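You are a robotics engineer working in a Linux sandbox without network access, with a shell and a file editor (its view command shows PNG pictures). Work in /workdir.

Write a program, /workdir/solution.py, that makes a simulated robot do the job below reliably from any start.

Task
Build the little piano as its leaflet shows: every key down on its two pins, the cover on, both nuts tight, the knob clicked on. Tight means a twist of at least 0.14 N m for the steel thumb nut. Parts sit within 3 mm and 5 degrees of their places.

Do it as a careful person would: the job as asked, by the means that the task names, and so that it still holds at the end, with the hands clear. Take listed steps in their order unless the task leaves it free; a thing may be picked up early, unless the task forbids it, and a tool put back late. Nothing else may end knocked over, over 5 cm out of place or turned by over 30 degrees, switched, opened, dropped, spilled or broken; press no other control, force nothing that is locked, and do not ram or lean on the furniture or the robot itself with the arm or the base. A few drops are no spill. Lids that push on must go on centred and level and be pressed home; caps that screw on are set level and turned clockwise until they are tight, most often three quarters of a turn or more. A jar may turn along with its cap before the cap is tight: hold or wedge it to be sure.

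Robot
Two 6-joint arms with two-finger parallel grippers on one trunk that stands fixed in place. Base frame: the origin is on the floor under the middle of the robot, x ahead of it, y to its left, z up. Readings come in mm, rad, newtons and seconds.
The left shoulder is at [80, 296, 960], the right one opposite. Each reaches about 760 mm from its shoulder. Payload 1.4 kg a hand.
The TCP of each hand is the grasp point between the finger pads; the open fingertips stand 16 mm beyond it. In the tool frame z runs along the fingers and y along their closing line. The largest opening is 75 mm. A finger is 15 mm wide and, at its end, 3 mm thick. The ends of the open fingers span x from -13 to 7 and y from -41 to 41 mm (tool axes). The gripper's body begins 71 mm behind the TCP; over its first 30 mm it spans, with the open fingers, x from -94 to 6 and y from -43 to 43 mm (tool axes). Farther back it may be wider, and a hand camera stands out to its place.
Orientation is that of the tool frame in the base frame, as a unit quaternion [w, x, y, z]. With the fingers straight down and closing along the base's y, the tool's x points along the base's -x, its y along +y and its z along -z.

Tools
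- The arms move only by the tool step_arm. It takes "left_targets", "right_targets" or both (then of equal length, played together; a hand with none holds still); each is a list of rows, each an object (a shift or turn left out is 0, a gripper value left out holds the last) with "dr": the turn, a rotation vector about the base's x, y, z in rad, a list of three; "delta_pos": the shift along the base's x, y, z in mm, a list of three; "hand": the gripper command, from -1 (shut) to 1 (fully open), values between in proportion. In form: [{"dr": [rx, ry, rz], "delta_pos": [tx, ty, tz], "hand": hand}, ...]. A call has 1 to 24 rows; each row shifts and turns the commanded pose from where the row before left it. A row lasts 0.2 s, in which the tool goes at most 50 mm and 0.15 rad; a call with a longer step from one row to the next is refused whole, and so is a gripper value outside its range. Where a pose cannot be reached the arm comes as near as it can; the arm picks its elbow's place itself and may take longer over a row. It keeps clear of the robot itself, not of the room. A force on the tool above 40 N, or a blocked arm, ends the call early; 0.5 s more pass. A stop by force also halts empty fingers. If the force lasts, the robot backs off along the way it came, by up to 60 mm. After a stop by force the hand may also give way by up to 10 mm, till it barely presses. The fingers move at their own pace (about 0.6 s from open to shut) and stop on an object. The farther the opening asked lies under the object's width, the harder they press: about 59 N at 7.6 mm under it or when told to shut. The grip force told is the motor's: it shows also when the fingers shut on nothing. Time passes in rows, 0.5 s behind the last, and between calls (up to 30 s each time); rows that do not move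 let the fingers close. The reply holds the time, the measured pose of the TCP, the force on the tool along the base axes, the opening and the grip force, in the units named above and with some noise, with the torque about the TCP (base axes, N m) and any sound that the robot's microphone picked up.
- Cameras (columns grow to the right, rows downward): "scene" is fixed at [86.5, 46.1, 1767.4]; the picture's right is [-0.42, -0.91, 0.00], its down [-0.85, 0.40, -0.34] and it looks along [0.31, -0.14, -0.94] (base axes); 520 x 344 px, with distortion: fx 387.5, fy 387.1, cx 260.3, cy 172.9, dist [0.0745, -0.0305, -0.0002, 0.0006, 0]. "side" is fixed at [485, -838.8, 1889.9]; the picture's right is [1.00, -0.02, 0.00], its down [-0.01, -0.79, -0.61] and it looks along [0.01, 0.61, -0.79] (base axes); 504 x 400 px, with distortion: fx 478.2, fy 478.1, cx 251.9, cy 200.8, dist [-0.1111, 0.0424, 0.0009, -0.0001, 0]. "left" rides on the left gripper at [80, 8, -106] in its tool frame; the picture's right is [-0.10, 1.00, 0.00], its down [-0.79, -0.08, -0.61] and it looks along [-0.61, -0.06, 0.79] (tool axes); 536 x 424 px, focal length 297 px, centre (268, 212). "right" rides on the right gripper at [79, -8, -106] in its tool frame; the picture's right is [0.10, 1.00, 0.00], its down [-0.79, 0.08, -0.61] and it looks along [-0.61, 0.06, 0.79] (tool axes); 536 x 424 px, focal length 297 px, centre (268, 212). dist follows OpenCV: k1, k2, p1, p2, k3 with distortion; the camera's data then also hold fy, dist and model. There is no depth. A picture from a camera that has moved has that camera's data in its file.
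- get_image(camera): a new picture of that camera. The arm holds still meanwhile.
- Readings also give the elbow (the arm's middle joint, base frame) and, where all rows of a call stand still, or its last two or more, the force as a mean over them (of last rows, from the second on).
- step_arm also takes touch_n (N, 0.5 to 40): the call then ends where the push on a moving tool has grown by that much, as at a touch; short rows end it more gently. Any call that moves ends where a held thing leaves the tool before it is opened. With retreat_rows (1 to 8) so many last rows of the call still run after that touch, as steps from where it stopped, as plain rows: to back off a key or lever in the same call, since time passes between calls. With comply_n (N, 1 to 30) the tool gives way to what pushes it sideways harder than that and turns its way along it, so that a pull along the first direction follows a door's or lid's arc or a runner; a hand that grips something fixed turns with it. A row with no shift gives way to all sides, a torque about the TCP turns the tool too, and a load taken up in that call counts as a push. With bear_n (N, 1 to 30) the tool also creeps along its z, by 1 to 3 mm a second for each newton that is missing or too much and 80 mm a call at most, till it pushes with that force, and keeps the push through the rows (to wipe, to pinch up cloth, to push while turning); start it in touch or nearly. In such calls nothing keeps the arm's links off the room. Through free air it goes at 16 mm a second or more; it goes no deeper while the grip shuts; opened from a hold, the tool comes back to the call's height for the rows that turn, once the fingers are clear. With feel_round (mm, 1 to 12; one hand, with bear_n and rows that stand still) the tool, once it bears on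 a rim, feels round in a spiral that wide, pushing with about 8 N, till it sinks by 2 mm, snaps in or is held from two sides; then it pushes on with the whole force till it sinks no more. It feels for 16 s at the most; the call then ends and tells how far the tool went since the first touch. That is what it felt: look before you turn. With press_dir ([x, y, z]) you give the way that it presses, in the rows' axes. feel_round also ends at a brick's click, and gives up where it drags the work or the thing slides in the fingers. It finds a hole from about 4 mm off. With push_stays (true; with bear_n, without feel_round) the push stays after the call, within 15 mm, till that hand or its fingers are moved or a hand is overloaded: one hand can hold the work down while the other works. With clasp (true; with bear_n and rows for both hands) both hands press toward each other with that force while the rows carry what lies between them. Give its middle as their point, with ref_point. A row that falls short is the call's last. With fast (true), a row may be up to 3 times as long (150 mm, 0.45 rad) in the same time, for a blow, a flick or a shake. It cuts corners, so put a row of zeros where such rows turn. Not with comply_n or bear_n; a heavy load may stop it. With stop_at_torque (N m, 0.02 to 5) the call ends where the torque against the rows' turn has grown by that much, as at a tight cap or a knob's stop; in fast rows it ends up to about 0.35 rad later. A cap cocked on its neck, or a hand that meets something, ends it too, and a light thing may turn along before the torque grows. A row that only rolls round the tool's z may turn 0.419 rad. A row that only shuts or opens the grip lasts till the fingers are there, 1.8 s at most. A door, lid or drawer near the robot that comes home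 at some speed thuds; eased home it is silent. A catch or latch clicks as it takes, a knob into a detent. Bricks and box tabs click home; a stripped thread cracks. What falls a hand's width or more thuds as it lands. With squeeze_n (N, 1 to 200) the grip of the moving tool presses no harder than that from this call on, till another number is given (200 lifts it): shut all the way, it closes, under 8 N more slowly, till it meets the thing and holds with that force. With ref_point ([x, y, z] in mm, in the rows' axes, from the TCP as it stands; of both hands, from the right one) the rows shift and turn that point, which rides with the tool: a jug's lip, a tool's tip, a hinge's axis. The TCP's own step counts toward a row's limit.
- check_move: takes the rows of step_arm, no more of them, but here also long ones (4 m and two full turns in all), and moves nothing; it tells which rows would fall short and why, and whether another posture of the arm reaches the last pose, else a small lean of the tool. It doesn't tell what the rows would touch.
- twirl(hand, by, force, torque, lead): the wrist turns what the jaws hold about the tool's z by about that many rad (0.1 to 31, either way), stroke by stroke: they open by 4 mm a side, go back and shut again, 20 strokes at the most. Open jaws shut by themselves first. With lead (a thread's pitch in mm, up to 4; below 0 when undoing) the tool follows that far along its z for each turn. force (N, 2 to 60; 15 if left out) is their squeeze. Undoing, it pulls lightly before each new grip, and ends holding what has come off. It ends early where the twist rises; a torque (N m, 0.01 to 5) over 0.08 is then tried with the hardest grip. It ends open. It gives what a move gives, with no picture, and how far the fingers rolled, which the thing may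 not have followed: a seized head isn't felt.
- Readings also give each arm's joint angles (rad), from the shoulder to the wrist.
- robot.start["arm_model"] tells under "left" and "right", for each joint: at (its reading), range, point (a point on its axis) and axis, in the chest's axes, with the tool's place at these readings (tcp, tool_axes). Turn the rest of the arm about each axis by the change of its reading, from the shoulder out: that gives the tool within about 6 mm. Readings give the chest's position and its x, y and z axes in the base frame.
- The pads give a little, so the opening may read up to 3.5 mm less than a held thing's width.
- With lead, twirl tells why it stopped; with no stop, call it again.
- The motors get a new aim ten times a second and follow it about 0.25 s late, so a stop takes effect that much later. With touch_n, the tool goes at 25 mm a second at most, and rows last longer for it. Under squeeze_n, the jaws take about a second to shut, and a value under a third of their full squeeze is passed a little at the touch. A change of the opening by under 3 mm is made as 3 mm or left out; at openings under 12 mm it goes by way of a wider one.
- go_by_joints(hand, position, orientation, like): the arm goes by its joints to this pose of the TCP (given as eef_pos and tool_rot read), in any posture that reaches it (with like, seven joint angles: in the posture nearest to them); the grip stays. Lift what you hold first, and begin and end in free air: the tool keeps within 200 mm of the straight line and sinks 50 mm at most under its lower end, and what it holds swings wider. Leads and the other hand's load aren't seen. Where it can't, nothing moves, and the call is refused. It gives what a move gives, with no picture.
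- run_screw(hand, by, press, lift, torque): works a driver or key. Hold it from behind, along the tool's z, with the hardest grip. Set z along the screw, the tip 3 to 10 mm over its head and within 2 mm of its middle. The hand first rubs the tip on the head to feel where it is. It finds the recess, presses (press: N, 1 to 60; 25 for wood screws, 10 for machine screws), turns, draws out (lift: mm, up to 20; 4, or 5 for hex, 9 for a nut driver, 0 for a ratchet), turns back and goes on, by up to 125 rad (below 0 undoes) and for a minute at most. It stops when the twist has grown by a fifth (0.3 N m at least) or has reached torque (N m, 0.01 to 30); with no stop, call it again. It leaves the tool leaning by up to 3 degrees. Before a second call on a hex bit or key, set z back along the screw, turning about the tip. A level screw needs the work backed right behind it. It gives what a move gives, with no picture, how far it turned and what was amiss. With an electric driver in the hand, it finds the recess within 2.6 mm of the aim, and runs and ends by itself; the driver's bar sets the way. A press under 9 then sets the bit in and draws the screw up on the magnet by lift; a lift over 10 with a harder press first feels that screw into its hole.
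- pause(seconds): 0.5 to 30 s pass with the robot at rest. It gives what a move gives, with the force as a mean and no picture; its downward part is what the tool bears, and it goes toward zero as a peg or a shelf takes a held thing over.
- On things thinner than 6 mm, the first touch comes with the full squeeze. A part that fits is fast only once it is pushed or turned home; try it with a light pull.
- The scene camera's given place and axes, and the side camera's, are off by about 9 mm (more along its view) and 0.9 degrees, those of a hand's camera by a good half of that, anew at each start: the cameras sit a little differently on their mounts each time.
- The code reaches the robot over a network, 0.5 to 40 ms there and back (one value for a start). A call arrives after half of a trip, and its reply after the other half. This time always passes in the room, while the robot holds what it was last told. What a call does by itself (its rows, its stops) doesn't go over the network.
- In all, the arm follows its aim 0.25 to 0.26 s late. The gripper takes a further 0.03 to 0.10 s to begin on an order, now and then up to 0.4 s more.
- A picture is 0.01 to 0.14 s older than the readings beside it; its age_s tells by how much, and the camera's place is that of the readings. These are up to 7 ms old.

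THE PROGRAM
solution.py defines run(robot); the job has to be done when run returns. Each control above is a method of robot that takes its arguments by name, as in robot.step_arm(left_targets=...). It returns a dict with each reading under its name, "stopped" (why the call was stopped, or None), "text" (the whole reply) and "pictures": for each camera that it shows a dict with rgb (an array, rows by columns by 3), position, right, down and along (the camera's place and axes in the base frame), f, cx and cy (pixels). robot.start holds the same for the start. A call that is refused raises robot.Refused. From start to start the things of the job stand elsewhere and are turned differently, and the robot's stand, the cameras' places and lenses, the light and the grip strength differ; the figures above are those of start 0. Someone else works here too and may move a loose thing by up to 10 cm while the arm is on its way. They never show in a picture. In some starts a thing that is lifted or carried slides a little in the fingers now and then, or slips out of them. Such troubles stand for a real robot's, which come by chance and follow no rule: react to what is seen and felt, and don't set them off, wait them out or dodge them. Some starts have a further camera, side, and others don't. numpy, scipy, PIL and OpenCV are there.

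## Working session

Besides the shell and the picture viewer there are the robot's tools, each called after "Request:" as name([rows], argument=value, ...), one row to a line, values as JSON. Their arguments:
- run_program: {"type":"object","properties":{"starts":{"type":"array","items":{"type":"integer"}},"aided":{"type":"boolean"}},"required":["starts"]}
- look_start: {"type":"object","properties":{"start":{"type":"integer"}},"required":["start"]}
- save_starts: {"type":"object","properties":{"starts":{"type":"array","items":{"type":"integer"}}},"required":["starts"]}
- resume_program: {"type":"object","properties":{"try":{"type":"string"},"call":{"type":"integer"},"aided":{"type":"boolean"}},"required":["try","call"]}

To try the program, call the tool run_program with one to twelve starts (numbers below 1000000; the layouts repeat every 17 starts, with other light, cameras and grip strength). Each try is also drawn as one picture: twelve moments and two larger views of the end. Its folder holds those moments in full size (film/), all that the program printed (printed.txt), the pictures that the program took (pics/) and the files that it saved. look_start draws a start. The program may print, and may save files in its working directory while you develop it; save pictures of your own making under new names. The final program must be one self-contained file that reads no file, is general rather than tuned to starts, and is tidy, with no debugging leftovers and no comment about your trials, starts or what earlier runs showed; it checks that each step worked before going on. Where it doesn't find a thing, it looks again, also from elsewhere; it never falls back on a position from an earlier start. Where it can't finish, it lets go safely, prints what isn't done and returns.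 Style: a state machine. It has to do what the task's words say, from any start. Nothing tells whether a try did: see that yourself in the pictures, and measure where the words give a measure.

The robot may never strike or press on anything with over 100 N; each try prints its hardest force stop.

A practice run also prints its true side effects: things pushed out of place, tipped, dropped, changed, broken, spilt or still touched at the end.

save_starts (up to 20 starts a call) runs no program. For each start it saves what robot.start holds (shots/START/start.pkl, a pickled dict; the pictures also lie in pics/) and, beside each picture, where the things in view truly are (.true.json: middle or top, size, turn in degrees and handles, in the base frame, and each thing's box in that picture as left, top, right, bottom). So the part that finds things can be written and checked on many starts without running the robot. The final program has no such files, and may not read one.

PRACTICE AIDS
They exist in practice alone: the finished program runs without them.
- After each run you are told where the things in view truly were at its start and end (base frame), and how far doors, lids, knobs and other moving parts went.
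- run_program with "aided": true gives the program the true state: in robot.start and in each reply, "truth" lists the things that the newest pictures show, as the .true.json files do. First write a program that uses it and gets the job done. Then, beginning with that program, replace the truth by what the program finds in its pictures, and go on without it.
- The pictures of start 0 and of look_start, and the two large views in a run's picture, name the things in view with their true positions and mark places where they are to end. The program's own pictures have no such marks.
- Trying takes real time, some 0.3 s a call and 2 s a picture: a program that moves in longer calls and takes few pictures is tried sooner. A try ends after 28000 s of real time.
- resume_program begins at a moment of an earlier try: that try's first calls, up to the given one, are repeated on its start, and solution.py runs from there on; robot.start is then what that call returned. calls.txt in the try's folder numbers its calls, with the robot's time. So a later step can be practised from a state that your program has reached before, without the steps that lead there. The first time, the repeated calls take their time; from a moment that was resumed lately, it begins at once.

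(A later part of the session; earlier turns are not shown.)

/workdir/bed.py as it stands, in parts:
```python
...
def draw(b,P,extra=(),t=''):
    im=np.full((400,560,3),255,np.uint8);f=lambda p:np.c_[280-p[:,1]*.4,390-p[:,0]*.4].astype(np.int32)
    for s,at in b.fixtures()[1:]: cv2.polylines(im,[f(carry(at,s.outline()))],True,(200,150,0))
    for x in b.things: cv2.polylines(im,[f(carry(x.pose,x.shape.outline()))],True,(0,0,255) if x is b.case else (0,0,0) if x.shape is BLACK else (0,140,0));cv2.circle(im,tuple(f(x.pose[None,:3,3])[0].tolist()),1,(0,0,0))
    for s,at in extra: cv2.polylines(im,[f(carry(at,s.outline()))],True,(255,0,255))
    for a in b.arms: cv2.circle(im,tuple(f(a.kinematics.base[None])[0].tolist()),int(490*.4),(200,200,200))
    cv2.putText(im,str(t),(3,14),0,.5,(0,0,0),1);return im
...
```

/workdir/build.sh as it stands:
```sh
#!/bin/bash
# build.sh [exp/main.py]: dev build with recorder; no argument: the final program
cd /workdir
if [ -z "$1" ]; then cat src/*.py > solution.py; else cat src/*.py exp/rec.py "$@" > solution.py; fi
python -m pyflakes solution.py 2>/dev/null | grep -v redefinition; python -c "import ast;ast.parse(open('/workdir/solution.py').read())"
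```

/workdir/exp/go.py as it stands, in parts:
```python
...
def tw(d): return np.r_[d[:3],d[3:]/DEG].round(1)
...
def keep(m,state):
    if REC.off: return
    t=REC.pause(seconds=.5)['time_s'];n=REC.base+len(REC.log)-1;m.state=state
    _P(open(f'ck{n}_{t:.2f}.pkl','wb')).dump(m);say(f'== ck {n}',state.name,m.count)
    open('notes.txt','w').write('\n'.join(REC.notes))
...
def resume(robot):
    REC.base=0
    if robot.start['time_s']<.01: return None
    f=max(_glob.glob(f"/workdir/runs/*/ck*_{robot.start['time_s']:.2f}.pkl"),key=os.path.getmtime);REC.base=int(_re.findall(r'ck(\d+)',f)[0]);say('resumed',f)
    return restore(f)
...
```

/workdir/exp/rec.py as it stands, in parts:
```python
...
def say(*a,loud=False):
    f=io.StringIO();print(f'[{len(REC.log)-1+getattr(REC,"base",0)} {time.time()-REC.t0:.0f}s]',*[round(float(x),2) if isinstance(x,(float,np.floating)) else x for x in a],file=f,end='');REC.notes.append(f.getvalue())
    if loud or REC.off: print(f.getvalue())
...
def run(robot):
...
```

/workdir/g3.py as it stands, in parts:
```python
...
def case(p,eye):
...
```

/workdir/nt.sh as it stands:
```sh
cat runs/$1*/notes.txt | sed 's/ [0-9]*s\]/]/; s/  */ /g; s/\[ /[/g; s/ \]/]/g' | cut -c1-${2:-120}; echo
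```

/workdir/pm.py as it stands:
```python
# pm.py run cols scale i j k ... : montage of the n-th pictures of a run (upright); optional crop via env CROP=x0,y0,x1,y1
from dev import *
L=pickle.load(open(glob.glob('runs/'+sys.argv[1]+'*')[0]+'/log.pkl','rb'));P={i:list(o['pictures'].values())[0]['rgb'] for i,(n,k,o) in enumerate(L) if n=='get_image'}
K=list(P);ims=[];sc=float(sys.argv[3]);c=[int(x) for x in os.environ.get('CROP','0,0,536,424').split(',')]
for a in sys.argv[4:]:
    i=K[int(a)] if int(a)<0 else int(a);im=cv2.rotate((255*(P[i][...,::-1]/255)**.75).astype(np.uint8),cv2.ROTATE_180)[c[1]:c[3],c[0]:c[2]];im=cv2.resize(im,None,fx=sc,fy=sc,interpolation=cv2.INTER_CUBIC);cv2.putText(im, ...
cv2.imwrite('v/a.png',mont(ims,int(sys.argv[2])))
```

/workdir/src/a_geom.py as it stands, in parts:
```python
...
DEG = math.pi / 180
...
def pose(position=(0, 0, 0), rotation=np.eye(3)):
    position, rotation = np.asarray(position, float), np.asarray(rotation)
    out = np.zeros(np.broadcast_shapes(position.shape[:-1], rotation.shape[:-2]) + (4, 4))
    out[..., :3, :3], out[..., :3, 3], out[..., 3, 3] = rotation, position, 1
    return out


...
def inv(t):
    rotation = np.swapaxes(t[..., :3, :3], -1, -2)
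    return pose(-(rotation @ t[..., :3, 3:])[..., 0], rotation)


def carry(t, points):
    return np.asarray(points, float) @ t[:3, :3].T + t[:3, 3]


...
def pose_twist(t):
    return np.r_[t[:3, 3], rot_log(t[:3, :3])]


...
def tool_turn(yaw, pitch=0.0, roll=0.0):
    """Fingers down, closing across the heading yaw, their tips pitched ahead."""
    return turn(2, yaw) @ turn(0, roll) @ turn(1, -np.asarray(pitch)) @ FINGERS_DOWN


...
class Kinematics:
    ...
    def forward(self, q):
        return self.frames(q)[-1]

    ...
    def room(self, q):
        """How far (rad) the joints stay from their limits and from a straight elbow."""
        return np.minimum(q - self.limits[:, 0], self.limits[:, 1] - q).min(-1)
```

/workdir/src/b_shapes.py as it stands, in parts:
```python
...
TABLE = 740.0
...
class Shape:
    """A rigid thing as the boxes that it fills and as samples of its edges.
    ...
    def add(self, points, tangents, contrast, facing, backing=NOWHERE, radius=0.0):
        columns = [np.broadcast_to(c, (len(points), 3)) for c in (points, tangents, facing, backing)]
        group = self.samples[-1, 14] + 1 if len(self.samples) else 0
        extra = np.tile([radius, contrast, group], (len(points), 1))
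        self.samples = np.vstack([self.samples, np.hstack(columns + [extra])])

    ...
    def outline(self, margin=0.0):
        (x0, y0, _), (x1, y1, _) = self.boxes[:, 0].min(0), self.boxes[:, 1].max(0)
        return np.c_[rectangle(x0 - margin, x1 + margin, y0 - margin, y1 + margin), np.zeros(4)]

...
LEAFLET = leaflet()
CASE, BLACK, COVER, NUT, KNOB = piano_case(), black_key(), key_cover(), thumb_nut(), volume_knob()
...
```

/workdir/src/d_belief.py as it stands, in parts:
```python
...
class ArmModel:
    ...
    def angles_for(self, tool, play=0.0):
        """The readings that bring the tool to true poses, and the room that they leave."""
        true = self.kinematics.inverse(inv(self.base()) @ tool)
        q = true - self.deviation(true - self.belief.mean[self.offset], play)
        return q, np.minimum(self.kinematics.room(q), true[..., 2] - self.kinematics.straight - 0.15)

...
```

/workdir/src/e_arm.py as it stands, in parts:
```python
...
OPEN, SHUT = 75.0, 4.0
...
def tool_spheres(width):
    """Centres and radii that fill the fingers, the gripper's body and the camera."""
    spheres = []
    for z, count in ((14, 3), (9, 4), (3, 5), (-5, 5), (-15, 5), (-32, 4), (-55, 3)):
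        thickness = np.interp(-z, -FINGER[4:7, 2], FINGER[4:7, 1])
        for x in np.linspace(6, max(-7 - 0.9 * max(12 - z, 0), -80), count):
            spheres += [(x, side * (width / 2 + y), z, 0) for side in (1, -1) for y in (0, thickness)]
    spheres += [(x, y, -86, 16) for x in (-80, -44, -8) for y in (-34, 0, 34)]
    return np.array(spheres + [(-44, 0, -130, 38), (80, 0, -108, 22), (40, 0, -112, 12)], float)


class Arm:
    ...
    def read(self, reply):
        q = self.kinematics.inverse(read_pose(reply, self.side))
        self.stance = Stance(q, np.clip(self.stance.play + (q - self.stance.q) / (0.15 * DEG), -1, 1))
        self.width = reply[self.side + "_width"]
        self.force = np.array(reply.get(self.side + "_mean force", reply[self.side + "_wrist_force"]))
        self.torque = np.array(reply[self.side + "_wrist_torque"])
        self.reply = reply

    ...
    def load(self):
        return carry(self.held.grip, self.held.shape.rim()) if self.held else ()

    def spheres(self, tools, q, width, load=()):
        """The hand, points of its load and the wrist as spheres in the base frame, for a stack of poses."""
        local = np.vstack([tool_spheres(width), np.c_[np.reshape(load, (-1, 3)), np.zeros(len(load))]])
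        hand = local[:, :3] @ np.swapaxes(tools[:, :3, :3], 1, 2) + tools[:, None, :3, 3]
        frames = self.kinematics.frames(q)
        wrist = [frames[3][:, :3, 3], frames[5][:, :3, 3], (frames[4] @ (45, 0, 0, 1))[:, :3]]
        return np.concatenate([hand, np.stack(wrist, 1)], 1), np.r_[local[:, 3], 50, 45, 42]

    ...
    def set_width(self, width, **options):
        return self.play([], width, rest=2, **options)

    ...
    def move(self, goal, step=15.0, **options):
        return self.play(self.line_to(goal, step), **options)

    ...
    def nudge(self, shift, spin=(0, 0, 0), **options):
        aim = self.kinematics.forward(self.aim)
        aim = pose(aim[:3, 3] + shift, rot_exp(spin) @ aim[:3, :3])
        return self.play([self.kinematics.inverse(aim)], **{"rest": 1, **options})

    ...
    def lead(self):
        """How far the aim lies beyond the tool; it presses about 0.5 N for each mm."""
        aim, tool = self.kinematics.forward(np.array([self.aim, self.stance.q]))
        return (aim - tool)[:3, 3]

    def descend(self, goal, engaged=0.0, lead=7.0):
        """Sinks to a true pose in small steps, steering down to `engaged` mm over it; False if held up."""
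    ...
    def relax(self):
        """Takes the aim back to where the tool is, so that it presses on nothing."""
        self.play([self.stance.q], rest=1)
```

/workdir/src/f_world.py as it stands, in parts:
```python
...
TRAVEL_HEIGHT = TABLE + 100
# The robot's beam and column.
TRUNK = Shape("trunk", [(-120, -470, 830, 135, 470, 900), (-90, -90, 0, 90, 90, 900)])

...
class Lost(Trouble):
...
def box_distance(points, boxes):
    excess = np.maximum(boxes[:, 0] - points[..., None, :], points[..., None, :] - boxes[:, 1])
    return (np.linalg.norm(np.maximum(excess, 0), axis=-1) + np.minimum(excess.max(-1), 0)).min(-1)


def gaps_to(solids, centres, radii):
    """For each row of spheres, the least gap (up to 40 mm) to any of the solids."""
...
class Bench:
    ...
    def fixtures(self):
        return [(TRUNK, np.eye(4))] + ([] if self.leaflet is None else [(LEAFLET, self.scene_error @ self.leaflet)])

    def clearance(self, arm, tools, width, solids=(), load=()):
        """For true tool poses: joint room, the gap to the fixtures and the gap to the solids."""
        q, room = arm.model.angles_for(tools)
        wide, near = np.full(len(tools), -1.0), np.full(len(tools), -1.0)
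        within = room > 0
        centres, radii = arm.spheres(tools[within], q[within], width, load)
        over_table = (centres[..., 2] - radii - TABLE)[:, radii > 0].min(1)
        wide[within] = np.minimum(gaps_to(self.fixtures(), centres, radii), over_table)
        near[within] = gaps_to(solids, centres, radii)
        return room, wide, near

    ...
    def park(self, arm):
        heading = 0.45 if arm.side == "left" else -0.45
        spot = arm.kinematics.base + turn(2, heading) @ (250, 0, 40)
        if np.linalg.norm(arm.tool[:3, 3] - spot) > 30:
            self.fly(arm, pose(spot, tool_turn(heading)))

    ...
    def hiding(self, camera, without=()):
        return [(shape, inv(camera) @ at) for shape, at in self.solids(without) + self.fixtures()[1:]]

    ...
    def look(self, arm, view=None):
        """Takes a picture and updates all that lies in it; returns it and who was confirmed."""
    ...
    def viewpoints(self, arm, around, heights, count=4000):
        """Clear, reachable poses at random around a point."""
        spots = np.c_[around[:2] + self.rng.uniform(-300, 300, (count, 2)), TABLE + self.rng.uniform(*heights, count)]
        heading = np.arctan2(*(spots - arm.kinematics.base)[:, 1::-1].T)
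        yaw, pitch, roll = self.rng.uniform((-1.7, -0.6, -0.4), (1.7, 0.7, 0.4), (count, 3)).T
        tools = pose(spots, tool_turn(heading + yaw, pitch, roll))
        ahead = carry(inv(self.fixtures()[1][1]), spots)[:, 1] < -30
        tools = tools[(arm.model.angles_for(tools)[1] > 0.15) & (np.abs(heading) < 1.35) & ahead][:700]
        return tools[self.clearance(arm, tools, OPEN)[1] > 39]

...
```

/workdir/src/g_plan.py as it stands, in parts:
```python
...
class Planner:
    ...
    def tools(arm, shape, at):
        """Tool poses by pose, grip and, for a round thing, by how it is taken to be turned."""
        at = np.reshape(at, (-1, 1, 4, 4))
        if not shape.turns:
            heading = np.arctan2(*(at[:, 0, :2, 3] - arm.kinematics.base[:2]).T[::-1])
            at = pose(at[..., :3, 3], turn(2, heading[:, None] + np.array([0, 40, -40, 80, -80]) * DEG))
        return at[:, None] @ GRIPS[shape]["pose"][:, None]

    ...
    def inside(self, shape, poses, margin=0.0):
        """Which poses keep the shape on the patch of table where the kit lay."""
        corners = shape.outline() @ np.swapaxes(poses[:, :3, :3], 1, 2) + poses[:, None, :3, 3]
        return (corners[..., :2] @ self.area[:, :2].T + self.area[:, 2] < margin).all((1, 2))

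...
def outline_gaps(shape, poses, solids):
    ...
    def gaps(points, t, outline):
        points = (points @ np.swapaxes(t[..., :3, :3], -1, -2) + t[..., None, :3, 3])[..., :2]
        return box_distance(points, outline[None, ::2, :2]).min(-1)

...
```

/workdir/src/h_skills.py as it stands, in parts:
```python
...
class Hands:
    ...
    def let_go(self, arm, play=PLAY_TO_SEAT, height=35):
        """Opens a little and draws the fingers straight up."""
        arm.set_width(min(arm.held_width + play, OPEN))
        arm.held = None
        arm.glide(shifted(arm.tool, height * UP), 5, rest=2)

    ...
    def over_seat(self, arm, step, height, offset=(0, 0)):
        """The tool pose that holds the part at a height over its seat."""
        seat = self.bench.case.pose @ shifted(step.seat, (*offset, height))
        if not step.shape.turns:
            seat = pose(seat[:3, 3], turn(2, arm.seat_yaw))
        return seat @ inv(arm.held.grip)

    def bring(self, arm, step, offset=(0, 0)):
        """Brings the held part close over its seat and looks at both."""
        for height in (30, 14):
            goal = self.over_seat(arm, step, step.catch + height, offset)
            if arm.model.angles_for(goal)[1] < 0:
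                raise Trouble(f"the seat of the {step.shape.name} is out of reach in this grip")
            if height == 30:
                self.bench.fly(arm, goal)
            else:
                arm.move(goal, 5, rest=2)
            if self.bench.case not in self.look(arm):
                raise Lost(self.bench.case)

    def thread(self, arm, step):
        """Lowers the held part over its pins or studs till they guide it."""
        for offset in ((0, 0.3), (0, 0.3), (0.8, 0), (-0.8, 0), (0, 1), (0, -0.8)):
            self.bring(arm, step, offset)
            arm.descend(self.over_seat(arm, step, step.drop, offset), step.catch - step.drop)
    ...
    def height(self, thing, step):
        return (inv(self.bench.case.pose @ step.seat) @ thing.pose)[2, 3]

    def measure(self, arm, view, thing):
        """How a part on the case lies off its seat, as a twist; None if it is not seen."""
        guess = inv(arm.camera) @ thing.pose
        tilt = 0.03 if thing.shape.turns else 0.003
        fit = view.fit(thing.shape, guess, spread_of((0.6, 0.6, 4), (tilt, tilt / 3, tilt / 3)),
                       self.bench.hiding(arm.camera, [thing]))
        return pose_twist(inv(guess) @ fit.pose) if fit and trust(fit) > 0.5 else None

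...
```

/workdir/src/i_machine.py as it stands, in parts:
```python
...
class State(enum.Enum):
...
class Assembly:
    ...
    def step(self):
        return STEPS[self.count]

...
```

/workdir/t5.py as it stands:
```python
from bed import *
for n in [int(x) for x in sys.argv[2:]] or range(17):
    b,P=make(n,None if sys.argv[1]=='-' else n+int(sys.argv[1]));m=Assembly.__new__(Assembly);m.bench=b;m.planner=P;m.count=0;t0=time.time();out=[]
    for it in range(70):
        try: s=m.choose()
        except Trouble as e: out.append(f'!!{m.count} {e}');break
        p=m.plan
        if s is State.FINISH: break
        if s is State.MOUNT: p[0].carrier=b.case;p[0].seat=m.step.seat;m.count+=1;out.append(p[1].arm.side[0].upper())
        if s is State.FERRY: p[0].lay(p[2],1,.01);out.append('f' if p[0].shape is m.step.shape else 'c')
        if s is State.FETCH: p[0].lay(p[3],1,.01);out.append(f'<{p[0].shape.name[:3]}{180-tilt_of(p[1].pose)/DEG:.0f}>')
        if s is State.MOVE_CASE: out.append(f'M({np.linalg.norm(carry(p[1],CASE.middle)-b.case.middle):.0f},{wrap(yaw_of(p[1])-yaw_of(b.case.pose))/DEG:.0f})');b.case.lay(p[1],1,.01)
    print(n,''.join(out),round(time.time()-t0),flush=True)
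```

```bash
cd /workdir && python - <<'EOF'
import re
def sub(f,a,b,n=1):
    s=open(f).read();assert s.count(a)>=1,(f,a);open(f,'w').write(s.replace(a,b) if n==0 else s.replace(a,b,n))
sub('src/d_belief.py','''        return q, np.minimum(self.kinematics.room(q), true[..., 2] - self.kinematics.straight - 0.15)''',
'''        elbow_room, wrist_room = true[..., 2] - self.kinematics.straight - 0.15, -10 * DEG - true[..., 3]
        return q, np.minimum(self.kinematics.room(q), np.minimum(elbow_room, wrist_room))''')
sub('src/e_arm.py','for y in (-34, 0, 34)]','for y in (-40, 0, 40)]')
sub('src/e_arm.py','''    def spheres(self, tools, q, width, load=()):
        """The hand, points of its load and the wrist as spheres in the base frame, for a stack of poses."""
        local = np.vstack([tool_spheres(width), np.c_[np.reshape(load, (-1, 3)), np.zeros(len(load))]])
        hand = local[:, :3] @ np.swapaxes(tools[:, :3, :3], 1, 2) + tools[:, None, :3, 3]
        frames = self.kinematics.frames(q)
''','''    def spheres(self, q, width, load=()):
        """The hand, points of its load and the wrist as spheres where a stack of readings puts them."""
        local = np.vstack([tool_spheres(width), np.c_[np.reshape(load, (-1, 3)), np.zeros(len(load))]])
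        frames = self.kinematics.frames(q)
        hand = carry(frames[6], local[:, :3])
''')
sub('src/a_geom.py','''    return np.asarray(points, float) @ t[:3, :3].T + t[:3, 3]
''','''    """Points moved by a pose, or by each of a stack of poses."""
    shift = t[:3, 3] if t.ndim == 2 else t[..., None, :3, 3]
    return np.asarray(points, float) @ np.swapaxes(t[..., :3, :3], -1, -2) + shift
''')
sub('src/f_world.py','''# The robot's beam and column.
TRUNK = Shape("trunk", [(-120, -470, 830, 135, 470, 900), (-90, -90, 0, 90, 90, 900)])''',
'''# The room round the robot's beam and shoulders that the arms keep out of.
TRUNK = Shape("trunk", [(-120, -432, 772, 166, 432, 852), (-120, 234, 850, 110, 366, 1000),
                        (-120, -366, 850, 110, -234, 1000)])''')
sub('src/f_world.py','''        return [(TRUNK, np.eye(4))] + ([] if self.leaflet is None else [(LEAFLET, self.scene_error @ self.leaflet)])''',
'''        return [] if self.leaflet is None else [(LEAFLET, self.scene_error @ self.leaflet)]''')
sub('src/f_world.py','''        centres, radii = arm.spheres(tools[within], q[within], width, load)
        over_table = (centres[..., 2] - radii - TABLE)[:, radii > 0].min(1)
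        wide[within] = np.minimum(gaps_to(self.fixtures(), centres, radii), over_table)
''','''        as_read, radii = arm.spheres(q[within], width, load)
        centres = carry(tools[within] @ inv(arm.kinematics.forward(q[within])), as_read)
        over_table = (centres[..., 2] - radii - TABLE)[:, radii > 0].min(1)
        wide[within] = np.min([over_table, gaps_to([(TRUNK, np.eye(4))], as_read, radii),
                               gaps_to(self.fixtures() + [(TRUNK, pose((-10, 0, 0)))], centres, radii)], 0)
''')
sub('src/f_world.py','self.fixtures()[1:]','self.fixtures()')
sub('src/f_world.py','self.fixtures()[1][1]','self.fixtures()[0][1]',0)
sub('src/f_world.py','pose(spot, tool_turn(heading)))','pose(spot, tool_turn(heading, 12 * DEG)))')
sub('bed.py','b.fixtures()[1:]','b.fixtures()')
sub('src/g_plan.py','''        corners = shape.outline() @ np.swapaxes(poses[:, :3, :3], 1, 2) + poses[:, None, :3, 3]
        return (corners[..., :2]''','''        return (carry(poses, shape.outline())[..., :2]''')
sub('src/g_plan.py','''        points = (points @ np.swapaxes(t[..., :3, :3], -1, -2) + t[..., None, :3, 3])[..., :2]
        return box_distance(points, outline[None, ::2, :2]).min(-1)''','''        return box_distance(carry(t, points)[..., :2], outline[None, ::2, :2]).min(-1)''')
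EOF
grep -n "fixtures()" src/*.py; time python t5.py - 
```

```text
src/f_world.py:73:                               gaps_to(self.fixtures() + [(TRUNK, pose((-10, 0, 0)))], centres, radii)], 0)
src/f_world.py:147:        return [(shape, inv(camera) @ at) for shape, at in self.solids(without) + self.fixtures()]
src/f_world.py:212:                taken = any(covers(s, place, p, 0) for s, place in self.solids() + self.fixtures() for p in points)
src/f_world.py:257:        ahead = carry(inv(self.fixtures()[0][1]), spots)[:, 1] < -30
src/f_world.py:307:        ahead = carry(inv(self.fixtures()[0][1]), cells)[:, 1]
src/g_plan.py:129:        walls = self.bench.fixtures() + [(t.shape, t.pose) for t in [self.bench.case] if t is not thing]
src/g_plan.py:144:        gaps = outline_gaps(shape, spots, lying + self.bench.fixtures() + list(keep_off))
0 LLLfLRfR<whi44>RRLLLRfRcM(161,-45)fLLRL 4
1 LRRfRRRRRLLfRfR<bla35>LM(108,0)fRLRR 4
2 fRRRfRfRfRfRRRRfRfR!!12 the black key is out of reach 3
3 LLLRRRRRLLLM(171,-45)LLfLfLfRL 5
4 LLRRfLfRfRRLLLLfRM(134,-45)RfL<nut52>fRL 4
5 LLLRLRfLRLLLfLfLM(152,-30)<cov52>fLfLfLL 4
6 RRRfRRRfRRRRfRfRfRM(161,-30)<cov52>fRfLfRfR 5
7 LLLRfL<whi35>c<whi44>RRfRLLLfLfLM(128,-45)<cov52><cov44>fLLfLL 6
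8 fRfRfRfRfRLfRRfRfRfRfRfLM(63,-15)fRfRLR 6
9 LfLfLLc<whi44>fLc<whi52>fLfLLLLfLfLfLfM(179,30)LfLfLL 7
10 RRRRRRc<whi52>RRRfRfRfRfRfM(181,-30)LfLfRL 6
11 LLLRLLRRLLLLfLM(134,0)<cov52>fLfLfLL 5
12 cccM(172,-45)LLLRLfLfLRLLfLfLfL<cov44>RLfLfL 32
13 LLfLLfLfLfLLLLLfLfLM(102,15)fLfLfLfL 5
14 LLLRRRRRLLfRfRfRM(161,-30)<cov52>fLLRR 4
15 RLRfLLRfRRLLRfLfLcM(126,-45)fRLRL 6
16 RRfRRRfRfRRRRfRfRfRRRRR 2
real	1m49.267s
user	1m38.835s
sys	0m9.639s
```

```bash
cd /workdir && cat > exp/x3.py <<'EOF'
def _tighten(m):
    keep(m,State.TIGHTEN)
    thing,hold=m.plan;arm=hold.arm;h=m.hands;step=m.step;b=m.bench
    h.bring(arm,step)
    arm.descend(h.over_seat(arm,step,0),step.catch);h.look(arm);h.height(thing,step)
    keep(m,State.END)
    for k in range(5):
        o=b.robot.twirl(hand=arm.side,by=6.3,force=15,torque=0.25,lead=1.0);arm.read(o);arm.aim=arm.stance.q
        say('twirl',o['stopped'],'|',o['text'][:700]);say('  tool',tw(pose_twist(inv(b.case.pose@step.seat)@arm.tool)))
        v=b.look(arm)[0]
        if o['stopped']: break
    thing.holder,thing.carrier,thing.seat=None,b.case,step.seat
    h.let_go(arm);arm.set_width(OPEN);h.measure(arm,b.look(arm)[0],thing);m.count+=1
    return State.CHOOSE
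def _press(m):
    keep(m,State.PRESS)
    thing,hold=m.plan;arm=hold.arm;h=m.hands;step=m.step;b=m.bench
    h.bring(arm,step)
    arm.descend(h.over_seat(arm,step,0),step.catch);h.look(arm);h.height(thing,step)
    keep(m,State.END)
    for k in range(14):
        arm.nudge((0,0,-4));say('  push',tw(pose_twist(inv(b.case.pose@step.seat)@thing.pose)),arm.lead.round(),arm.force.round(),[l for l in arm.reply['text'].split('\n') if 'sound' in l.lower() or 'click' in l.lower()])
        if 'click' in arm.reply['text']: break
    arm.relax();h.look(arm);h.height(thing,step)
    thing.holder,thing.carrier,thing.seat=None,b.case,step.seat
    h.let_go(arm);arm.set_width(OPEN);h.measure(arm,b.look(arm)[0],thing);m.count+=1
    return State.CHOOSE
Assembly.tighten=_tighten;Assembly.press=_press
def main(robot):
    m=resume(robot);m.count=13;m.troubles=0
    try: m.run(m.state)
    finally: say('END count',m.count,'troubles',m.troubles,loud=True)
EOF
./build.sh exp/go.py exp/x3.py; sed -n '873,875p' runs/015_start1/calls.txt | cut -c1-200
```

```text
873 1202.0 s pause
874 1207.6 s step_arm
875 1208.8 s step_arm
```

Request:
resume_program(try="015_start1", call=873)

```text
start 1: the program ran to its end; ended at 1266 s after 48 calls; force stops 0; side effects: ky cover is still touched; picture: runs/017_start1/film.png
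truly, at the start (base frame, mm): red piano case middle [508.0, -53.0, 766.0], turned -89.0 degrees; white piano key middle [400.0, -234.0, 746.0], turned 98.0 degrees; white piano key middle [362.0, 50.0, 746.0], turned -91.0 degrees; white piano key middle [331.0, -349.0, 746.0], turned -136.0 degrees; white piano key middle [350.0, 142.0, 746.0], turned -93.0 degrees; white piano key middle [361.0, -101.0, 746.0], turned -89.0 degrees; white piano key middle [278.0, -218.0, 746.0], turned -165.0 degrees; white piano key middle [362.0, 100.0, 746.0], turned -88.0 degrees; white piano key middle [358.0, -9.0, 746.0], turned -82.0 degrees; black piano key middle [552.0, 212.0, 750.0], turned -170.0 degrees; black piano key middle [618.0, 152.0, 750.0], turned 175.0 degrees; black piano key middle [464.0, 224.0, 750.0], turned 12.0 degrees; black piano key middle [496.0, 313.0, 750.0], turned 93.0 degrees; black piano key middle [350.0, 213.0, 750.0], turned -25.0 degrees; grey key cover middle [575.0, -310.0, 747.0], turned -54.0 degrees; steel thumb nut middle [273.0, 79.0, 747.0], turned -95.0 degrees
truly, at the end (base frame, mm): red piano case middle [415.0, -72.0, 766.0], turned -76.0 degrees; white piano key middle [413.0, -67.0, 760.0], turned -78.0 degrees; white piano key middle [403.0, -26.0, 760.0], turned -77.0 degrees; white piano key middle [429.0, -128.0, 760.0], turned -78.0 degrees; white piano key middle [398.0, -6.0, 760.0], turned -77.0 degrees; white piano key middle [419.0, -88.0, 760.0], turned -77.0 degrees; white piano key middle [424.0, -108.0, 760.0], turned -78.0 degrees; white piano key middle [408.0, -47.0, 760.0], turned -78.0 degrees; white piano key middle [433.0, -149.0, 760.0], turned -78.0 degrees; black piano key middle [419.0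, -12.0, 764.0], turned -78.0 degrees; black piano key middle [618.0, 152.0, 750.0], turned 175.0 degrees; black piano key middle [434.0, -73.0, 764.0], turned -78.0 degrees; black piano key middle [439.0, -94.0, 764.0], turned -78.0 degrees; black piano key middle [424.0, -32.0, 764.0], turned -78.0 degrees; grey key cover middle [457.0, -70.0, 814.0], turned -76.0 degrees; steel thumb nut middle [273.0, 79.0, 747.0], turned -95.0 degrees
[921 163s] TROUBLE SET_DOWN 13 the case is not where it was
the case is not where it was
[921 163s] END count 13 troubles 1
```

```bash
cd /workdir; bash nt.sh 017; python - <<'EOF'
import pickle
L=pickle.load(open('/workdir/runs/017_start1/log.pkl','rb'));print([i for i,(n,k,o) in enumerate(L) if n=='get_image'])
EOF
python pm.py 017 3 0.8 -6 -5 -4 -3 -2 -1
```

```text
[873] resumed /workdir/runs/015_start1/ck873_1202.00.pkl
[874] == ck 874 CHOOSE 13
[874] MOVE_CASE [508. -45.] -88 to [408. -65.] -73 R at [97. 84. 43.] yaw 90 tilt 24
[890] grasp w 22.7 off [-0. -0.9 -0.8]
[899] case [416. -66.] -75
[900] == ck 900 CHOOSE 13
[900] MOUNT cover [579. -301.] -52 R at [-23. -0. 20.] yaw 0 tilt 12 
[917] grasp w 49.3 off [-0.2 -1.7 -0.2]
[919] held [0.2 0.2 -0.2 0.1 0.1 0.8] 49.3 0
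[921] held [0.3 0.2 -0.3 0. 0.1 0.8] 49.1 0
[921] TROUBLE SET_DOWN 13 the case is not where it was
[921] END count 13 troubles 1

[3, 5, 26, 29, 31, 46, 48]
```

View /workdir/v/a.png

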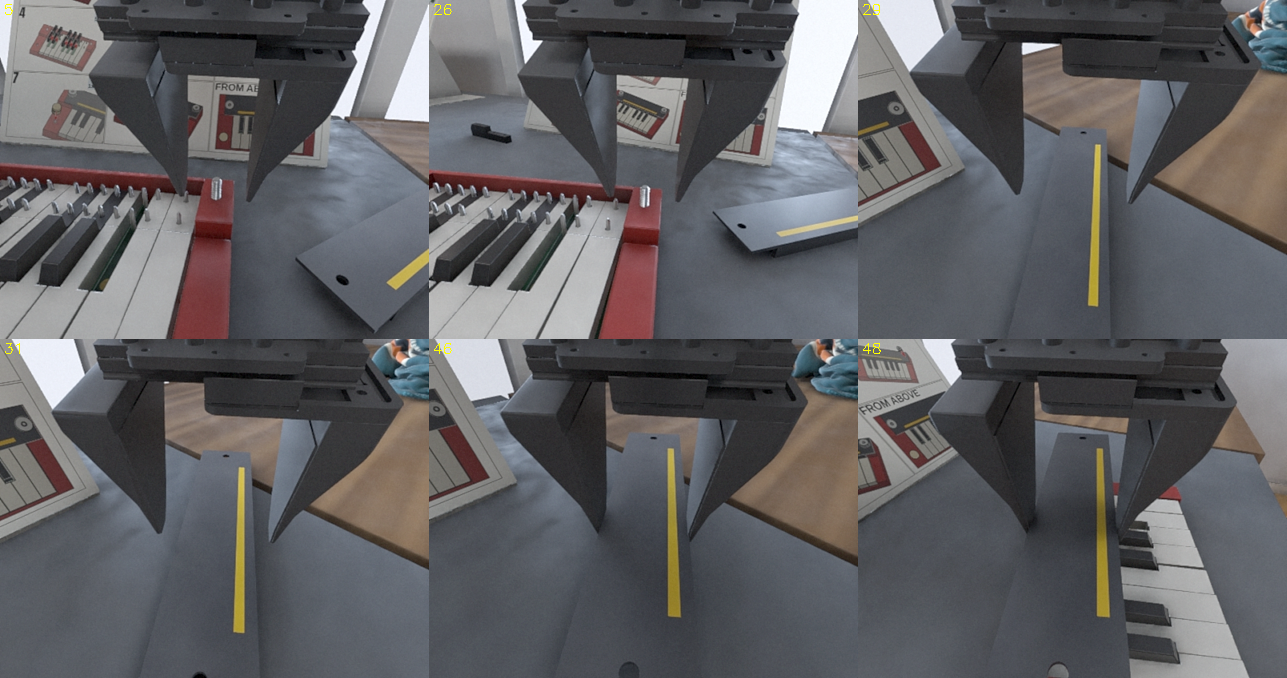

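```bash
cd /workdir
python - <<'EOF'
def sub(f,a,b,n=1):
    s=open(f).read();assert s.count(a)>=1,(f,a);open(f,'w').write(s.replace(a,b) if n==0 else s.replace(a,b,n))
sub('src/h_skills.py','''        for height in (30, 14):
            goal = self.over_seat(arm, step, step.catch + height, offset)
''','''        for height in (30, 14):
            goal = self.over_seat(arm, step, step.catch + height, np.add(offset, (0, -(height + 26) * (step.shape is COVER))))
''')
sub('src/h_skills.py','''                raise Lost(self.bench.case)

''','''                raise Lost(self.bench.case)
        if step.shape is COVER:
            arm.move(self.over_seat(arm, step, step.catch + 12, offset), 4, rest=2)
            self.look(arm)

''')
EOF
sed 's/m.count=0/m.count=13/' t5.py > u2.py; python u2.py - 2 16 8 13 1 5 11 4 6 14
```

```text
2 RRRR 0
16 RRRR 0
8 cM(45,-30)<cov35><cov44>c<cov35><cov35><cov20><cov20><cov20>c<cov20>ff<cov20>RRLfR 10
13 ccM(100,15)<cov52>LLfLL 7
1 cccM(100,15)RLfRR 9
5 cccM(184,0)<cov44>fLfLfLfL 10
11 cM(141,0)<cov52>fLfLfLL 6
4 cccM(172,15)fL<nut52>fL<nut35>LfL 10
6 c<whi20><whi20><whi20><whi20><whi20><whi20><whi20><whi20><whi20><whi20><whi20><whi20><whi20><whi20><whi20><whi20><whi20><whi20><whi0><whi20><whi0><whi0><whi0><whi0><whi0><whi0>c<whi20><whi20><whi0><whi20><whi20><whi20><whi0><whi20><whi20><whi20><whi20><whi20><whi20><whi20><whi20><whi20><whi20><whi20><whi20><whi20><whi20><whi20><whi20><whi20><whi20><whi20><whi20><whi20><whi20><whi20><whi20><whi20><whi20><whi20><whi20><whi20><whi20><whi20><whi20><whi20><whi20><whi20> 167
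14 ccM(189,-15)<cov52>fLfLfLL 8
```

```bash
cd /workdir && python - <<'EOF'
s=open('exp/x3.py').read()
s=s[:s.index('def main(robot):')]+'''def main(robot):
    m=resume(robot)
    if m is None: m=Assembly(robot);m.state=State.ORIENT;m.count=13
    try: m.run(m.state)
    finally: say('END count',m.count,'troubles',m.troubles,loud=True)
'''
open('exp/x3.py','w').write(s)
EOF
./build.sh exp/go.py exp/x3.py
```

```text
(no output)
```

Request:
run_program(starts=[2,16,19,33,11,13])

```text
start 2: the program ran to its end; ended at 436 s after 167 calls; force stops 0; side effects: ky nut1 is still touched; picture: runs/018_start2/film.png
truly, at the start (base frame, mm): red piano case middle [463.0, -182.0, 766.0], turned -83.0 degrees; white piano key middle [241.0, -312.0, 746.0], turned -90.0 degrees; white piano key middle [281.0, -156.0, 746.0], turned -87.0 degrees; white piano key middle [266.0, -545.0, 746.0], turned 7.0 degrees; white piano key middle [284.0, -48.0, 746.0], turned -103.0 degrees; white piano key middle [231.0, -264.0, 746.0], turned -80.0 degrees; white piano key middle [351.0, -406.0, 746.0], turned 168.0 degrees; white piano key middle [264.0, -105.0, 746.0], turned -83.0 degrees; white piano key middle [259.0, -203.0, 746.0], turned -87.0 degrees; black piano key middle [171.0, -150.0, 750.0], turned 3.0 degrees; black piano key middle [616.0, -10.0, 750.0], turned 121.0 degrees; black piano key middle [403.0, 15.0, 750.0], turned -168.0 degrees; black piano key middle [375.0, 122.0, 750.0], turned -66.0 degrees; black piano key middle [292.0, 4.0, 750.0], turned -93.0 degrees; grey key cover middle [501.0, -443.0, 747.0], turned -81.0 degrees; steel thumb nut middle [197.0, -513.0, 747.0], turned 158.0 degrees
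truly, at the end (base frame, mm): red piano case middle [463.0, -182.0, 766.0], turned -83.0 degrees; white piano key middle [241.0, -312.0, 746.0], turned -90.0 degrees; white piano key middle [281.0, -156.0, 746.0], turned -87.0 degrees; white piano key middle [266.0, -545.0, 746.0], turned 7.0 degrees; white piano key middle [284.0, -48.0, 746.0], turned -103.0 degrees; white piano key middle [231.0, -264.0, 746.0], turned -80.0 degrees; white piano key middle [351.0, -406.0, 746.0], turned 168.0 degrees; white piano key middle [264.0, -105.0, 746.0], turned -83.0 degrees; white piano key middle [259.0, -203.0, 746.0], turned -87.0 degrees; black piano key middle [171.0, -150.0, 750.0], turned 3.0 degrees; black piano key middle [616.0, -10.0, 750.0], turned 121.0 degrees; black piano key middle [403.0, 15.0, 750.0], turned -168.0 degrees; black piano key middle [375.0, 122.0, 750.0], turned -66.0 degrees; black piano key middle [292.0, 4.0, 750.0], turned -93.0 degrees; grey key cover middle [506.0, -185.0, 774.0], turned -83.0 degrees; steel thumb nut middle [197.0, -513.0, 747.0], turned 158.0 degrees
[167 351s] TROUBLE MOUNT 14 the nut is not seen in the fingers
the nut is not seen in the fingers
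[167 351s] END count 14 troubles 1

start 16: the program ran to its end; ended at 117 s after 42 calls; force stops 0; side effects: none; picture: runs/018_start16/film.png
truly, at the start (base frame, mm): red piano case middle [480.0, -371.0, 766.0], turned -88.0 degrees; white piano key middle [373.0, -670.0, 746.0], turned 91.0 degrees; white piano key middle [279.0, -303.0, 746.0], turned -82.0 degrees; white piano key middle [215.0, -651.0, 746.0], turned 100.0 degrees; white piano key middle [274.0, -190.0, 746.0], turned -98.0 degrees; white piano key middle [250.0, -421.0, 746.0], turned -90.0 degrees; white piano key middle [250.0, -525.0, 746.0], turned -90.0 degrees; white piano key middle [289.0, -246.0, 746.0], turned 77.0 degrees; white piano key middle [319.0, -367.0, 746.0], turned -92.0 degrees; black piano key middle [519.0, -168.0, 750.0], turned -105.0 degrees; black piano key middle [442.0, -189.0, 750.0], turned 8.0 degrees; black piano key middle [551.0, -96.0, 750.0], turned 64.0 degrees; black piano key middle [257.0, -35.0, 750.0], turned -122.0 degrees; black piano key middle [272.0, -132.0, 750.0], turned -94.0 degrees; grey key cover middle [415.0, -600.0, 747.0], turned 0.0 degrees; steel thumb nut middle [235.0, -591.0, 747.0], turned 52.0 degrees
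truly, at the end (base frame, mm): red piano case middle [480.0, -371.0, 766.0], turned -88.0 degrees; white piano key middle [373.0, -670.0, 746.0], turned 91.0 degrees; white piano key middle [279.0, -303.0, 746.0], turned -82.0 degrees; white piano key middle [215.0, -651.0, 746.0], turned 100.0 degrees; white piano key middle [274.0, -190.0, 746.0], turned -98.0 degrees; white piano key middle [250.0, -421.0, 746.0], turned -90.0 degrees; white piano key middle [250.0, -525.0, 746.0], turned -90.0 degrees; white piano key middle [289.0, -246.0, 746.0], turned 77.0 degrees; white piano key middle [319.0, -367.0, 746.0], turned -92.0 degrees; black piano key middle [519.0, -168.0, 750.0], turned -105.0 degrees; black piano key middle [442.0, -189.0, 750.0], turned 8.0 degrees; black piano key middle [551.0, -96.0, 750.0], turned 64.0 degrees; black piano key middle [257.0, -35.0, 750.0], turned -122.0 degrees; black piano key middle [272.0, -132.0, 750.0], turned -94.0 degrees; grey key cover middle [415.0, -600.0, 747.0], turned 0.0 degrees; steel thumb nut middle [235.0, -591.0, 747.0], turned 52.0 degrees
[42 77s] TROUBLE ORIENT 13 the left hand's camera does not show the case
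the left hand's camera does not show the case
[42 77s] END count 13 troubles 1

start 19: the program ran to its end; ended at 684 s after 293 calls; force stops 0; side effects: none; picture: runs/018_start19/film.png
truly, at the start (base frame, mm): red piano case middle [463.0, -182.0, 766.0], turned -83.0 degrees; white piano key middle [241.0, -312.0, 746.0], turned -90.0 degrees; white piano key middle [281.0, -156.0, 746.0], turned -87.0 degrees; white piano key middle [266.0, -545.0, 746.0], turned 7.0 degrees; white piano key middle [284.0, -48.0, 746.0], turned -103.0 degrees; white piano key middle [231.0, -264.0, 746.0], turned -80.0 degrees; white piano key middle [351.0, -406.0, 746.0], turned 168.0 degrees; white piano key middle [264.0, -105.0, 746.0], turned -83.0 degrees; white piano key middle [259.0, -203.0, 746.0], turned -87.0 degrees; black piano key middle [171.0, -150.0, 750.0], turned 3.0 degrees; black piano key middle [616.0, -10.0, 750.0], turned 121.0 degrees; black piano key middle [403.0, 15.0, 750.0], turned -168.0 degrees; black piano key middle [375.0, 122.0, 750.0], turned -66.0 degrees; black piano key middle [292.0, 4.0, 750.0], turned -93.0 degrees; grey key cover middle [501.0, -443.0, 747.0], turned -81.0 degrees; steel thumb nut middle [197.0, -513.0, 747.0], turned 158.0 degrees
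truly, at the end (base frame, mm): red piano case middle [463.0, -185.0, 766.0], turned -83.0 degrees; white piano key middle [241.0, -312.0, 746.0], turned -90.0 degrees; white piano key middle [281.0, -156.0, 746.0], turned -87.0 degrees; white piano key middle [266.0, -545.0, 746.0], turned 7.0 degrees; white piano key middle [284.0, -48.0, 746.0], turned -103.0 degrees; white piano key middle [231.0, -264.0, 746.0], turned -80.0 degrees; white piano key middle [351.0, -406.0, 746.0], turned 168.0 degrees; white piano key middle [264.0, -105.0, 746.0], turned -83.0 degrees; white piano key middle [259.0, -203.0, 746.0], turned -87.0 degrees; black piano key middle [171.0, -150.0, 750.0], turned 3.0 degrees; black piano key middle [616.0, -10.0, 750.0], turned 121.0 degrees; black piano key middle [396.0, 14.0, 750.0], turned -175.0 degrees; black piano key middle [375.0, 122.0, 750.0], turned -66.0 degrees; black piano key middle [292.0, 4.0, 750.0], turned -93.0 degrees; grey key cover middle [505.0, -186.0, 774.0], turned -83.0 degrees; steel thumb nut middle [414.0, 10.0, 750.0], turned 175.0 degrees
[293 619s] END count 17 troubles 0

start 33: the program ran to its end; ended at 101 s after 39 calls; force stops 0; side effects: none; picture: runs/018_start33/film.png
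truly, at the start (base frame, mm): red piano case middle [480.0, -371.0, 766.0], turned -88.0 degrees; white piano key middle [373.0, -670.0, 746.0], turned 91.0 degrees; white piano key middle [279.0, -303.0, 746.0], turned -82.0 degrees; white piano key middle [214.0, -651.0, 746.0], turned 100.0 degrees; white piano key middle [273.0, -190.0, 746.0], turned -98.0 degrees; white piano key middle [250.0, -421.0, 746.0], turned -90.0 degrees; white piano key middle [250.0, -525.0, 746.0], turned -91.0 degrees; white piano key middle [289.0, -246.0, 746.0], turned 77.0 degrees; white piano key middle [319.0, -367.0, 746.0], turned -92.0 degrees; black piano key middle [518.0, -168.0, 750.0], turned -105.0 degrees; black piano key middle [442.0, -189.0, 750.0], turned 8.0 degrees; black piano key middle [551.0, -96.0, 750.0], turned 64.0 degrees; black piano key middle [257.0, -36.0, 750.0], turned -122.0 degrees; black piano key middle [272.0, -132.0, 750.0], turned -94.0 degrees; grey key cover middle [415.0, -600.0, 747.0], turned 0.0 degrees; steel thumb nut middle [235.0, -591.0, 747.0], turned 52.0 degrees
truly, at the end (base frame, mm): red piano case middle [480.0, -371.0, 766.0], turned -88.0 degrees; white piano key middle [373.0, -670.0, 746.0], turned 91.0 degrees; white piano key middle [279.0, -303.0, 746.0], turned -82.0 degrees; white piano key middle [214.0, -651.0, 746.0], turned 100.0 degrees; white piano key middle [273.0, -190.0, 746.0], turned -98.0 degrees; white piano key middle [250.0, -421.0, 746.0], turned -90.0 degrees; white piano key middle [250.0, -525.0, 746.0], turned -91.0 degrees; white piano key middle [289.0, -246.0, 746.0], turned 77.0 degrees; white piano key middle [319.0, -367.0, 746.0], turned -92.0 degrees; black piano key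 middle [518.0, -168.0, 750.0], turned -105.0 degrees; black piano key middle [442.0, -189.0, 750.0], turned 8.0 degrees; black piano key middle [551.0, -96.0, 750.0], turned 64.0 degrees; black piano key middle [257.0, -36.0, 750.0], turned -122.0 degrees; black piano key middle [272.0, -132.0, 750.0], turned -94.0 degrees; grey key cover middle [415.0, -600.0, 747.0], turned 0.0 degrees; steel thumb nut middle [235.0, -591.0, 747.0], turned 52.0 degrees
[39 71s] TROUBLE ORIENT 13 the left hand's camera does not show the case
the left hand's camera does not show the case
[39 71s] END count 13 troubles 1

start 11: the program ran to its end; ended at 588 s after 318 calls; force stops 0; side effects: none; picture: runs/018_start11/film.png
truly, at the start (base frame, mm): red piano case middle [485.0, 98.0, 766.0], turned -45.0 degrees; white piano key middle [421.0, -105.0, 746.0], turned -63.0 degrees; white piano key middle [313.0, 29.0, 746.0], turned -45.0 degrees; white piano key middle [494.0, -136.0, 746.0], turned -48.0 degrees; white piano key middle [243.0, 95.0, 746.0], turned 141.0 degrees; white piano key middle [402.0, -28.0, 746.0], turned -39.0 degrees; white piano key middle [595.0, -163.0, 746.0], turned -129.0 degrees; white piano key middle [300.0, 73.0, 746.0], turned -48.0 degrees; white piano key middle [340.0, -14.0, 746.0], turned -53.0 degrees; black piano key middle [347.0, 259.0, 750.0], turned -48.0 degrees; black piano key middle [475.0, 409.0, 750.0], turned -59.0 degrees; black piano key middle [403.0, 353.0, 750.0], turned 23.0 degrees; black piano key middle [514.0, 265.0, 750.0], turned 25.0 degrees; black piano key middle [188.0, 205.0, 750.0], turned -120.0 degrees; grey key cover middle [733.0, -59.0, 747.0], turned -63.0 degrees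; steel thumb nut middle [639.0, -134.0, 747.0], turned -38.0 degrees
truly, at the end (base frame, mm): red piano case middle [364.0, 213.0, 766.0], turned -47.0 degrees; white piano key middle [421.0, -105.0, 746.0], turned -63.0 degrees; white piano key middle [313.0, 29.0, 746.0], turned -45.0 degrees; white piano key middle [494.0, -136.0, 746.0], turned -48.0 degrees; white piano key middle [243.0, 95.0, 746.0], turned 141.0 degrees; white piano key middle [402.0, -28.0, 746.0], turned -39.0 degrees; white piano key middle [595.0, -163.0, 746.0], turned -129.0 degrees; white piano key middle [300.0, 73.0, 746.0], turned -48.0 degrees; white piano key middle [340.0, -14.0, 746.0], turned -53.0 degrees; black piano key middle [460.0, 261.0, 750.0], turned -134.0 degrees; black piano key middle [475.0, 409.0, 750.0], turned -59.0 degrees; black piano key middle [403.0, 353.0, 750.0], turned 23.0 degrees; black piano key middle [514.0, 265.0, 750.0], turned 25.0 degrees; black piano key middle [188.0, 205.0, 750.0], turned -120.0 degrees; grey key cover middle [718.0, -30.0, 747.0], turned -49.0 degrees; steel thumb nut middle [639.0, -134.0, 747.0], turned -38.0 degrees
[191 347s] TROUBLE FETCH 13 the cover does not lie as planned
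[226 380s] TROUBLE FETCH 13 the cover does not lie as planned
[260 414s] TROUBLE FETCH 13 the cover does not lie as planned
[288 440s] TROUBLE FETCH 13 the cover does not lie as planned
[318 468s] TROUBLE FETCH 13 the cover does not lie as planned
the cover does not lie as planned
[318 468s] END count 13 troubles 5

start 13: the program ran to its end; ended at 713 s after 347 calls; force stops 0; side effects: ky nut0 is still touched; picture: runs/018_start13/film.png
truly, at the start (base frame, mm): red piano case middle [519.0, 120.0, 766.0], turned -135.0 degrees; white piano key middle [696.0, -253.0, 746.0], turned 84.0 degrees; white piano key middle [364.0, -4.0, 746.0], turned -32.0 degrees; white piano key middle [440.0, -195.0, 746.0], turned -133.0 degrees; white piano key middle [286.0, 16.0, 746.0], turned 127.0 degrees; white piano key middle [575.0, -58.0, 746.0], turned -46.0 degrees; white piano key middle [566.0, -282.0, 746.0], turned -96.0 degrees; white piano key middle [279.0, 252.0, 746.0], turned -151.0 degrees; white piano key middle [483.0, -56.0, 746.0], turned 131.0 degrees; black piano key middle [402.0, 297.0, 750.0], turned 145.0 degrees; black piano key middle [425.0, 248.0, 750.0], turned -47.0 degrees; black piano key middle [388.0, 375.0, 750.0], turned 1.0 degrees; black piano key middle [264.0, 99.0, 750.0], turned 69.0 degrees; black piano key middle [399.0, 168.0, 750.0], turned 145.0 degrees; grey key cover middle [724.0, -1.0, 747.0], turned 127.0 degrees; steel thumb nut middle [701.0, -103.0, 747.0], turned -17.0 degrees
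truly, at the end (base frame, mm): red piano case middle [445.0, 173.0, 766.0], turned -122.0 degrees; white piano key middle [696.0, -253.0, 746.0], turned 84.0 degrees; white piano key middle [364.0, -4.0, 746.0], turned -32.0 degrees; white piano key middle [440.0, -195.0, 746.0], turned -133.0 degrees; white piano key middle [286.0, 16.0, 746.0], turned 127.0 degrees; white piano key middle [525.0, -72.0, 746.0], turned -49.0 degrees; white piano key middle [566.0, -282.0, 746.0], turned -96.0 degrees; white piano key middle [279.0, 252.0, 746.0], turned -151.0 degrees; white piano key middle [483.0, -56.0, 746.0], turned 131.0 degrees; black piano key middle [402.0, 297.0, 750.0], turned 145.0 degrees; black piano key middle [390.0, -61.0, 750.0], turned -42.0 degrees; black piano key middle [388.0, 375.0, 750.0], turned 1.0 degrees; black piano key middle [264.0, 99.0, 750.0], turned 69.0 degrees; black piano key middle [334.0, 313.0, 750.0], turned 162.0 degrees; grey key cover middle [477.0, 145.0, 774.0], turned -123.0 degrees; steel thumb nut middle [698.0, -104.0, 763.0], turned -17.0 degrees
[327 617s] TROUBLE FERRY 14 the nut is not where it was
[347 638s] TROUBLE FERRY 14 the nut is not seen in the fingers
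the nut is not seen in the fingers
[347 638s] END count 14 troubles 2
```

```bash
cd /workdir; bash nt.sh 018_start19 420 | grep -v held | tail -52
```

```text
right_finger_force: 0.0
right_joint angles: [0.017, 0.836, 0.0, 1.424, 0.902, 1.731, 2.044]
right_elbow: [275.9, -296.1, 1137.1]
chest p
[221] tool [0.1 -0.5 -1.2 47.9 163.4 -0.7]
[223] stopped: twirl the arm has no room for the strokes
[223] twirl the arm has no room for the strokes | time_s: 606.0
left_eef_pos: [294.0, 410.0, 1004.4]
left_tool_rot: [0.113, -0.219, 0.969, 0.016]
left_wrist_force: [0.8, 0.6, -0.4]
left_wrist_torque: [0.0, 0.0, 0.01]
left_width: 3.8
left_finger_force: 0.1
left_joint angles: [-0.452, -0.089, 0.0, 1.799, 1.204, 1.55, -0.005]
left_elbow: [57.1, 298.1, 1223.1]
right_eef_pos: [516.9, -276.7, 773.1]
right_tool_rot: [0.053, 0.849, 0.523, -0.045]
right_wrist_force: [-1.9, 0.3, 1.3]
right_wrist_torque: [-0.02, -0.14, -0.03]
right_width: 62.3
right_finger_force: 10.3
right_joint angles: [0.016, 0.852, 0.0, 1.438, 0.876, 1.709, 2.054]
right_elbow: [279.1, -296.1, 1133.9]
chest position: [0.1, -0.1, 960.0]
chest axes: [[1.0, 0.0, 0.0], [0.0, 1.0, 0.0],
[223] tool [-3.3 -1.9 -10.4 49.3 164.4 -1.7]
[228] measure [-0.3 -0.5 6.8 -0. -0. -0.]
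[229] == ck 229 CHOOSE 16
[229] MOUNT knob [453. 100.] 0 L at [-2. 1. 18.] yaw -27 tilt 15 
[248] grasp w 20.3 off [0.9 -0.3 -0.3]
[251] == ck 251 PRESS 16
[271] height [0.6 0.4 0.6 -0. -0.1 61.5] [0.8 1.6 -3.6]
[272] == ck 272 END 16
[273] push [0.7 0.4 0.4 -0. -0.1 61.6] [1. 2. -7.] [1. -0. 3.] []
[274] push [1. 0.5 0.2 -0. -0.2 61.5] [1. 2. -11.] [2. -2. 5.] []
[275] push [0.8 0.5 -0.4 -0. -0.2 61.5] [1. 1. -15.] [-4. 4. 6.] []
[276] push [0.9 0.7 -0.4 -0. -0.3 61.5] [1. 2. -19.] [-0. -1. 8.] []
[277] push [1. 0.7 -0.6 -0. -0.3 61.5] [1. 2. -23.] [2. -2. 9.] []
[278] push [1. 0.7 -0.9 -0. -0.3 61.5] [1. 2. -26.] [0. -0. 11.] []
[279] push [1.1 0.6 -1.3 -0. -0.3 61.6] [1. 2. -30.] [2. -1. 11.] []
[280] push [1.1 0.7 -1.5 -0. -0.3 61.6] [1. 2. -34.] [0. -1. 12.] []
[281] push [1.1 0.6 -1.8 -0. -0.3 61.6] [1. 2. -38.] [1. -1. 14.] []
[282] push [0.9 0.7 -2. -0. -0.4 61.6] [1. 2. -41.] [-2. 1. 14.] []
[283] push [0.9 0.6 -2.3 -0. -0.3 61.5] [1. 2. -45.] [-4. 4. 14.] []
[284] push [0.9 0.6 -2.6 -0. -0.3 61.6] [1. 2. -49.] [-3. 3. 16.] []
[285] push [0.9 0.6 -2.8 -0. -0.3 61.6] [1. 2. -53.] [-4. 5. 16.] []
[286] push [1. 0.6 -3. -0. -0.4 61.6] [1. 2. -56.] [-5. 4. 18.] []
[288] height [0.8 0.6 0.6 -0.1 -0.4 61.5] [0.4 0.5 -4.4]
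[292] measure [0.3 0.3 0.7 0. 0. 0.]
[293] == ck 293 CHOOSE 17
[293] END count 17 troubles 0
```

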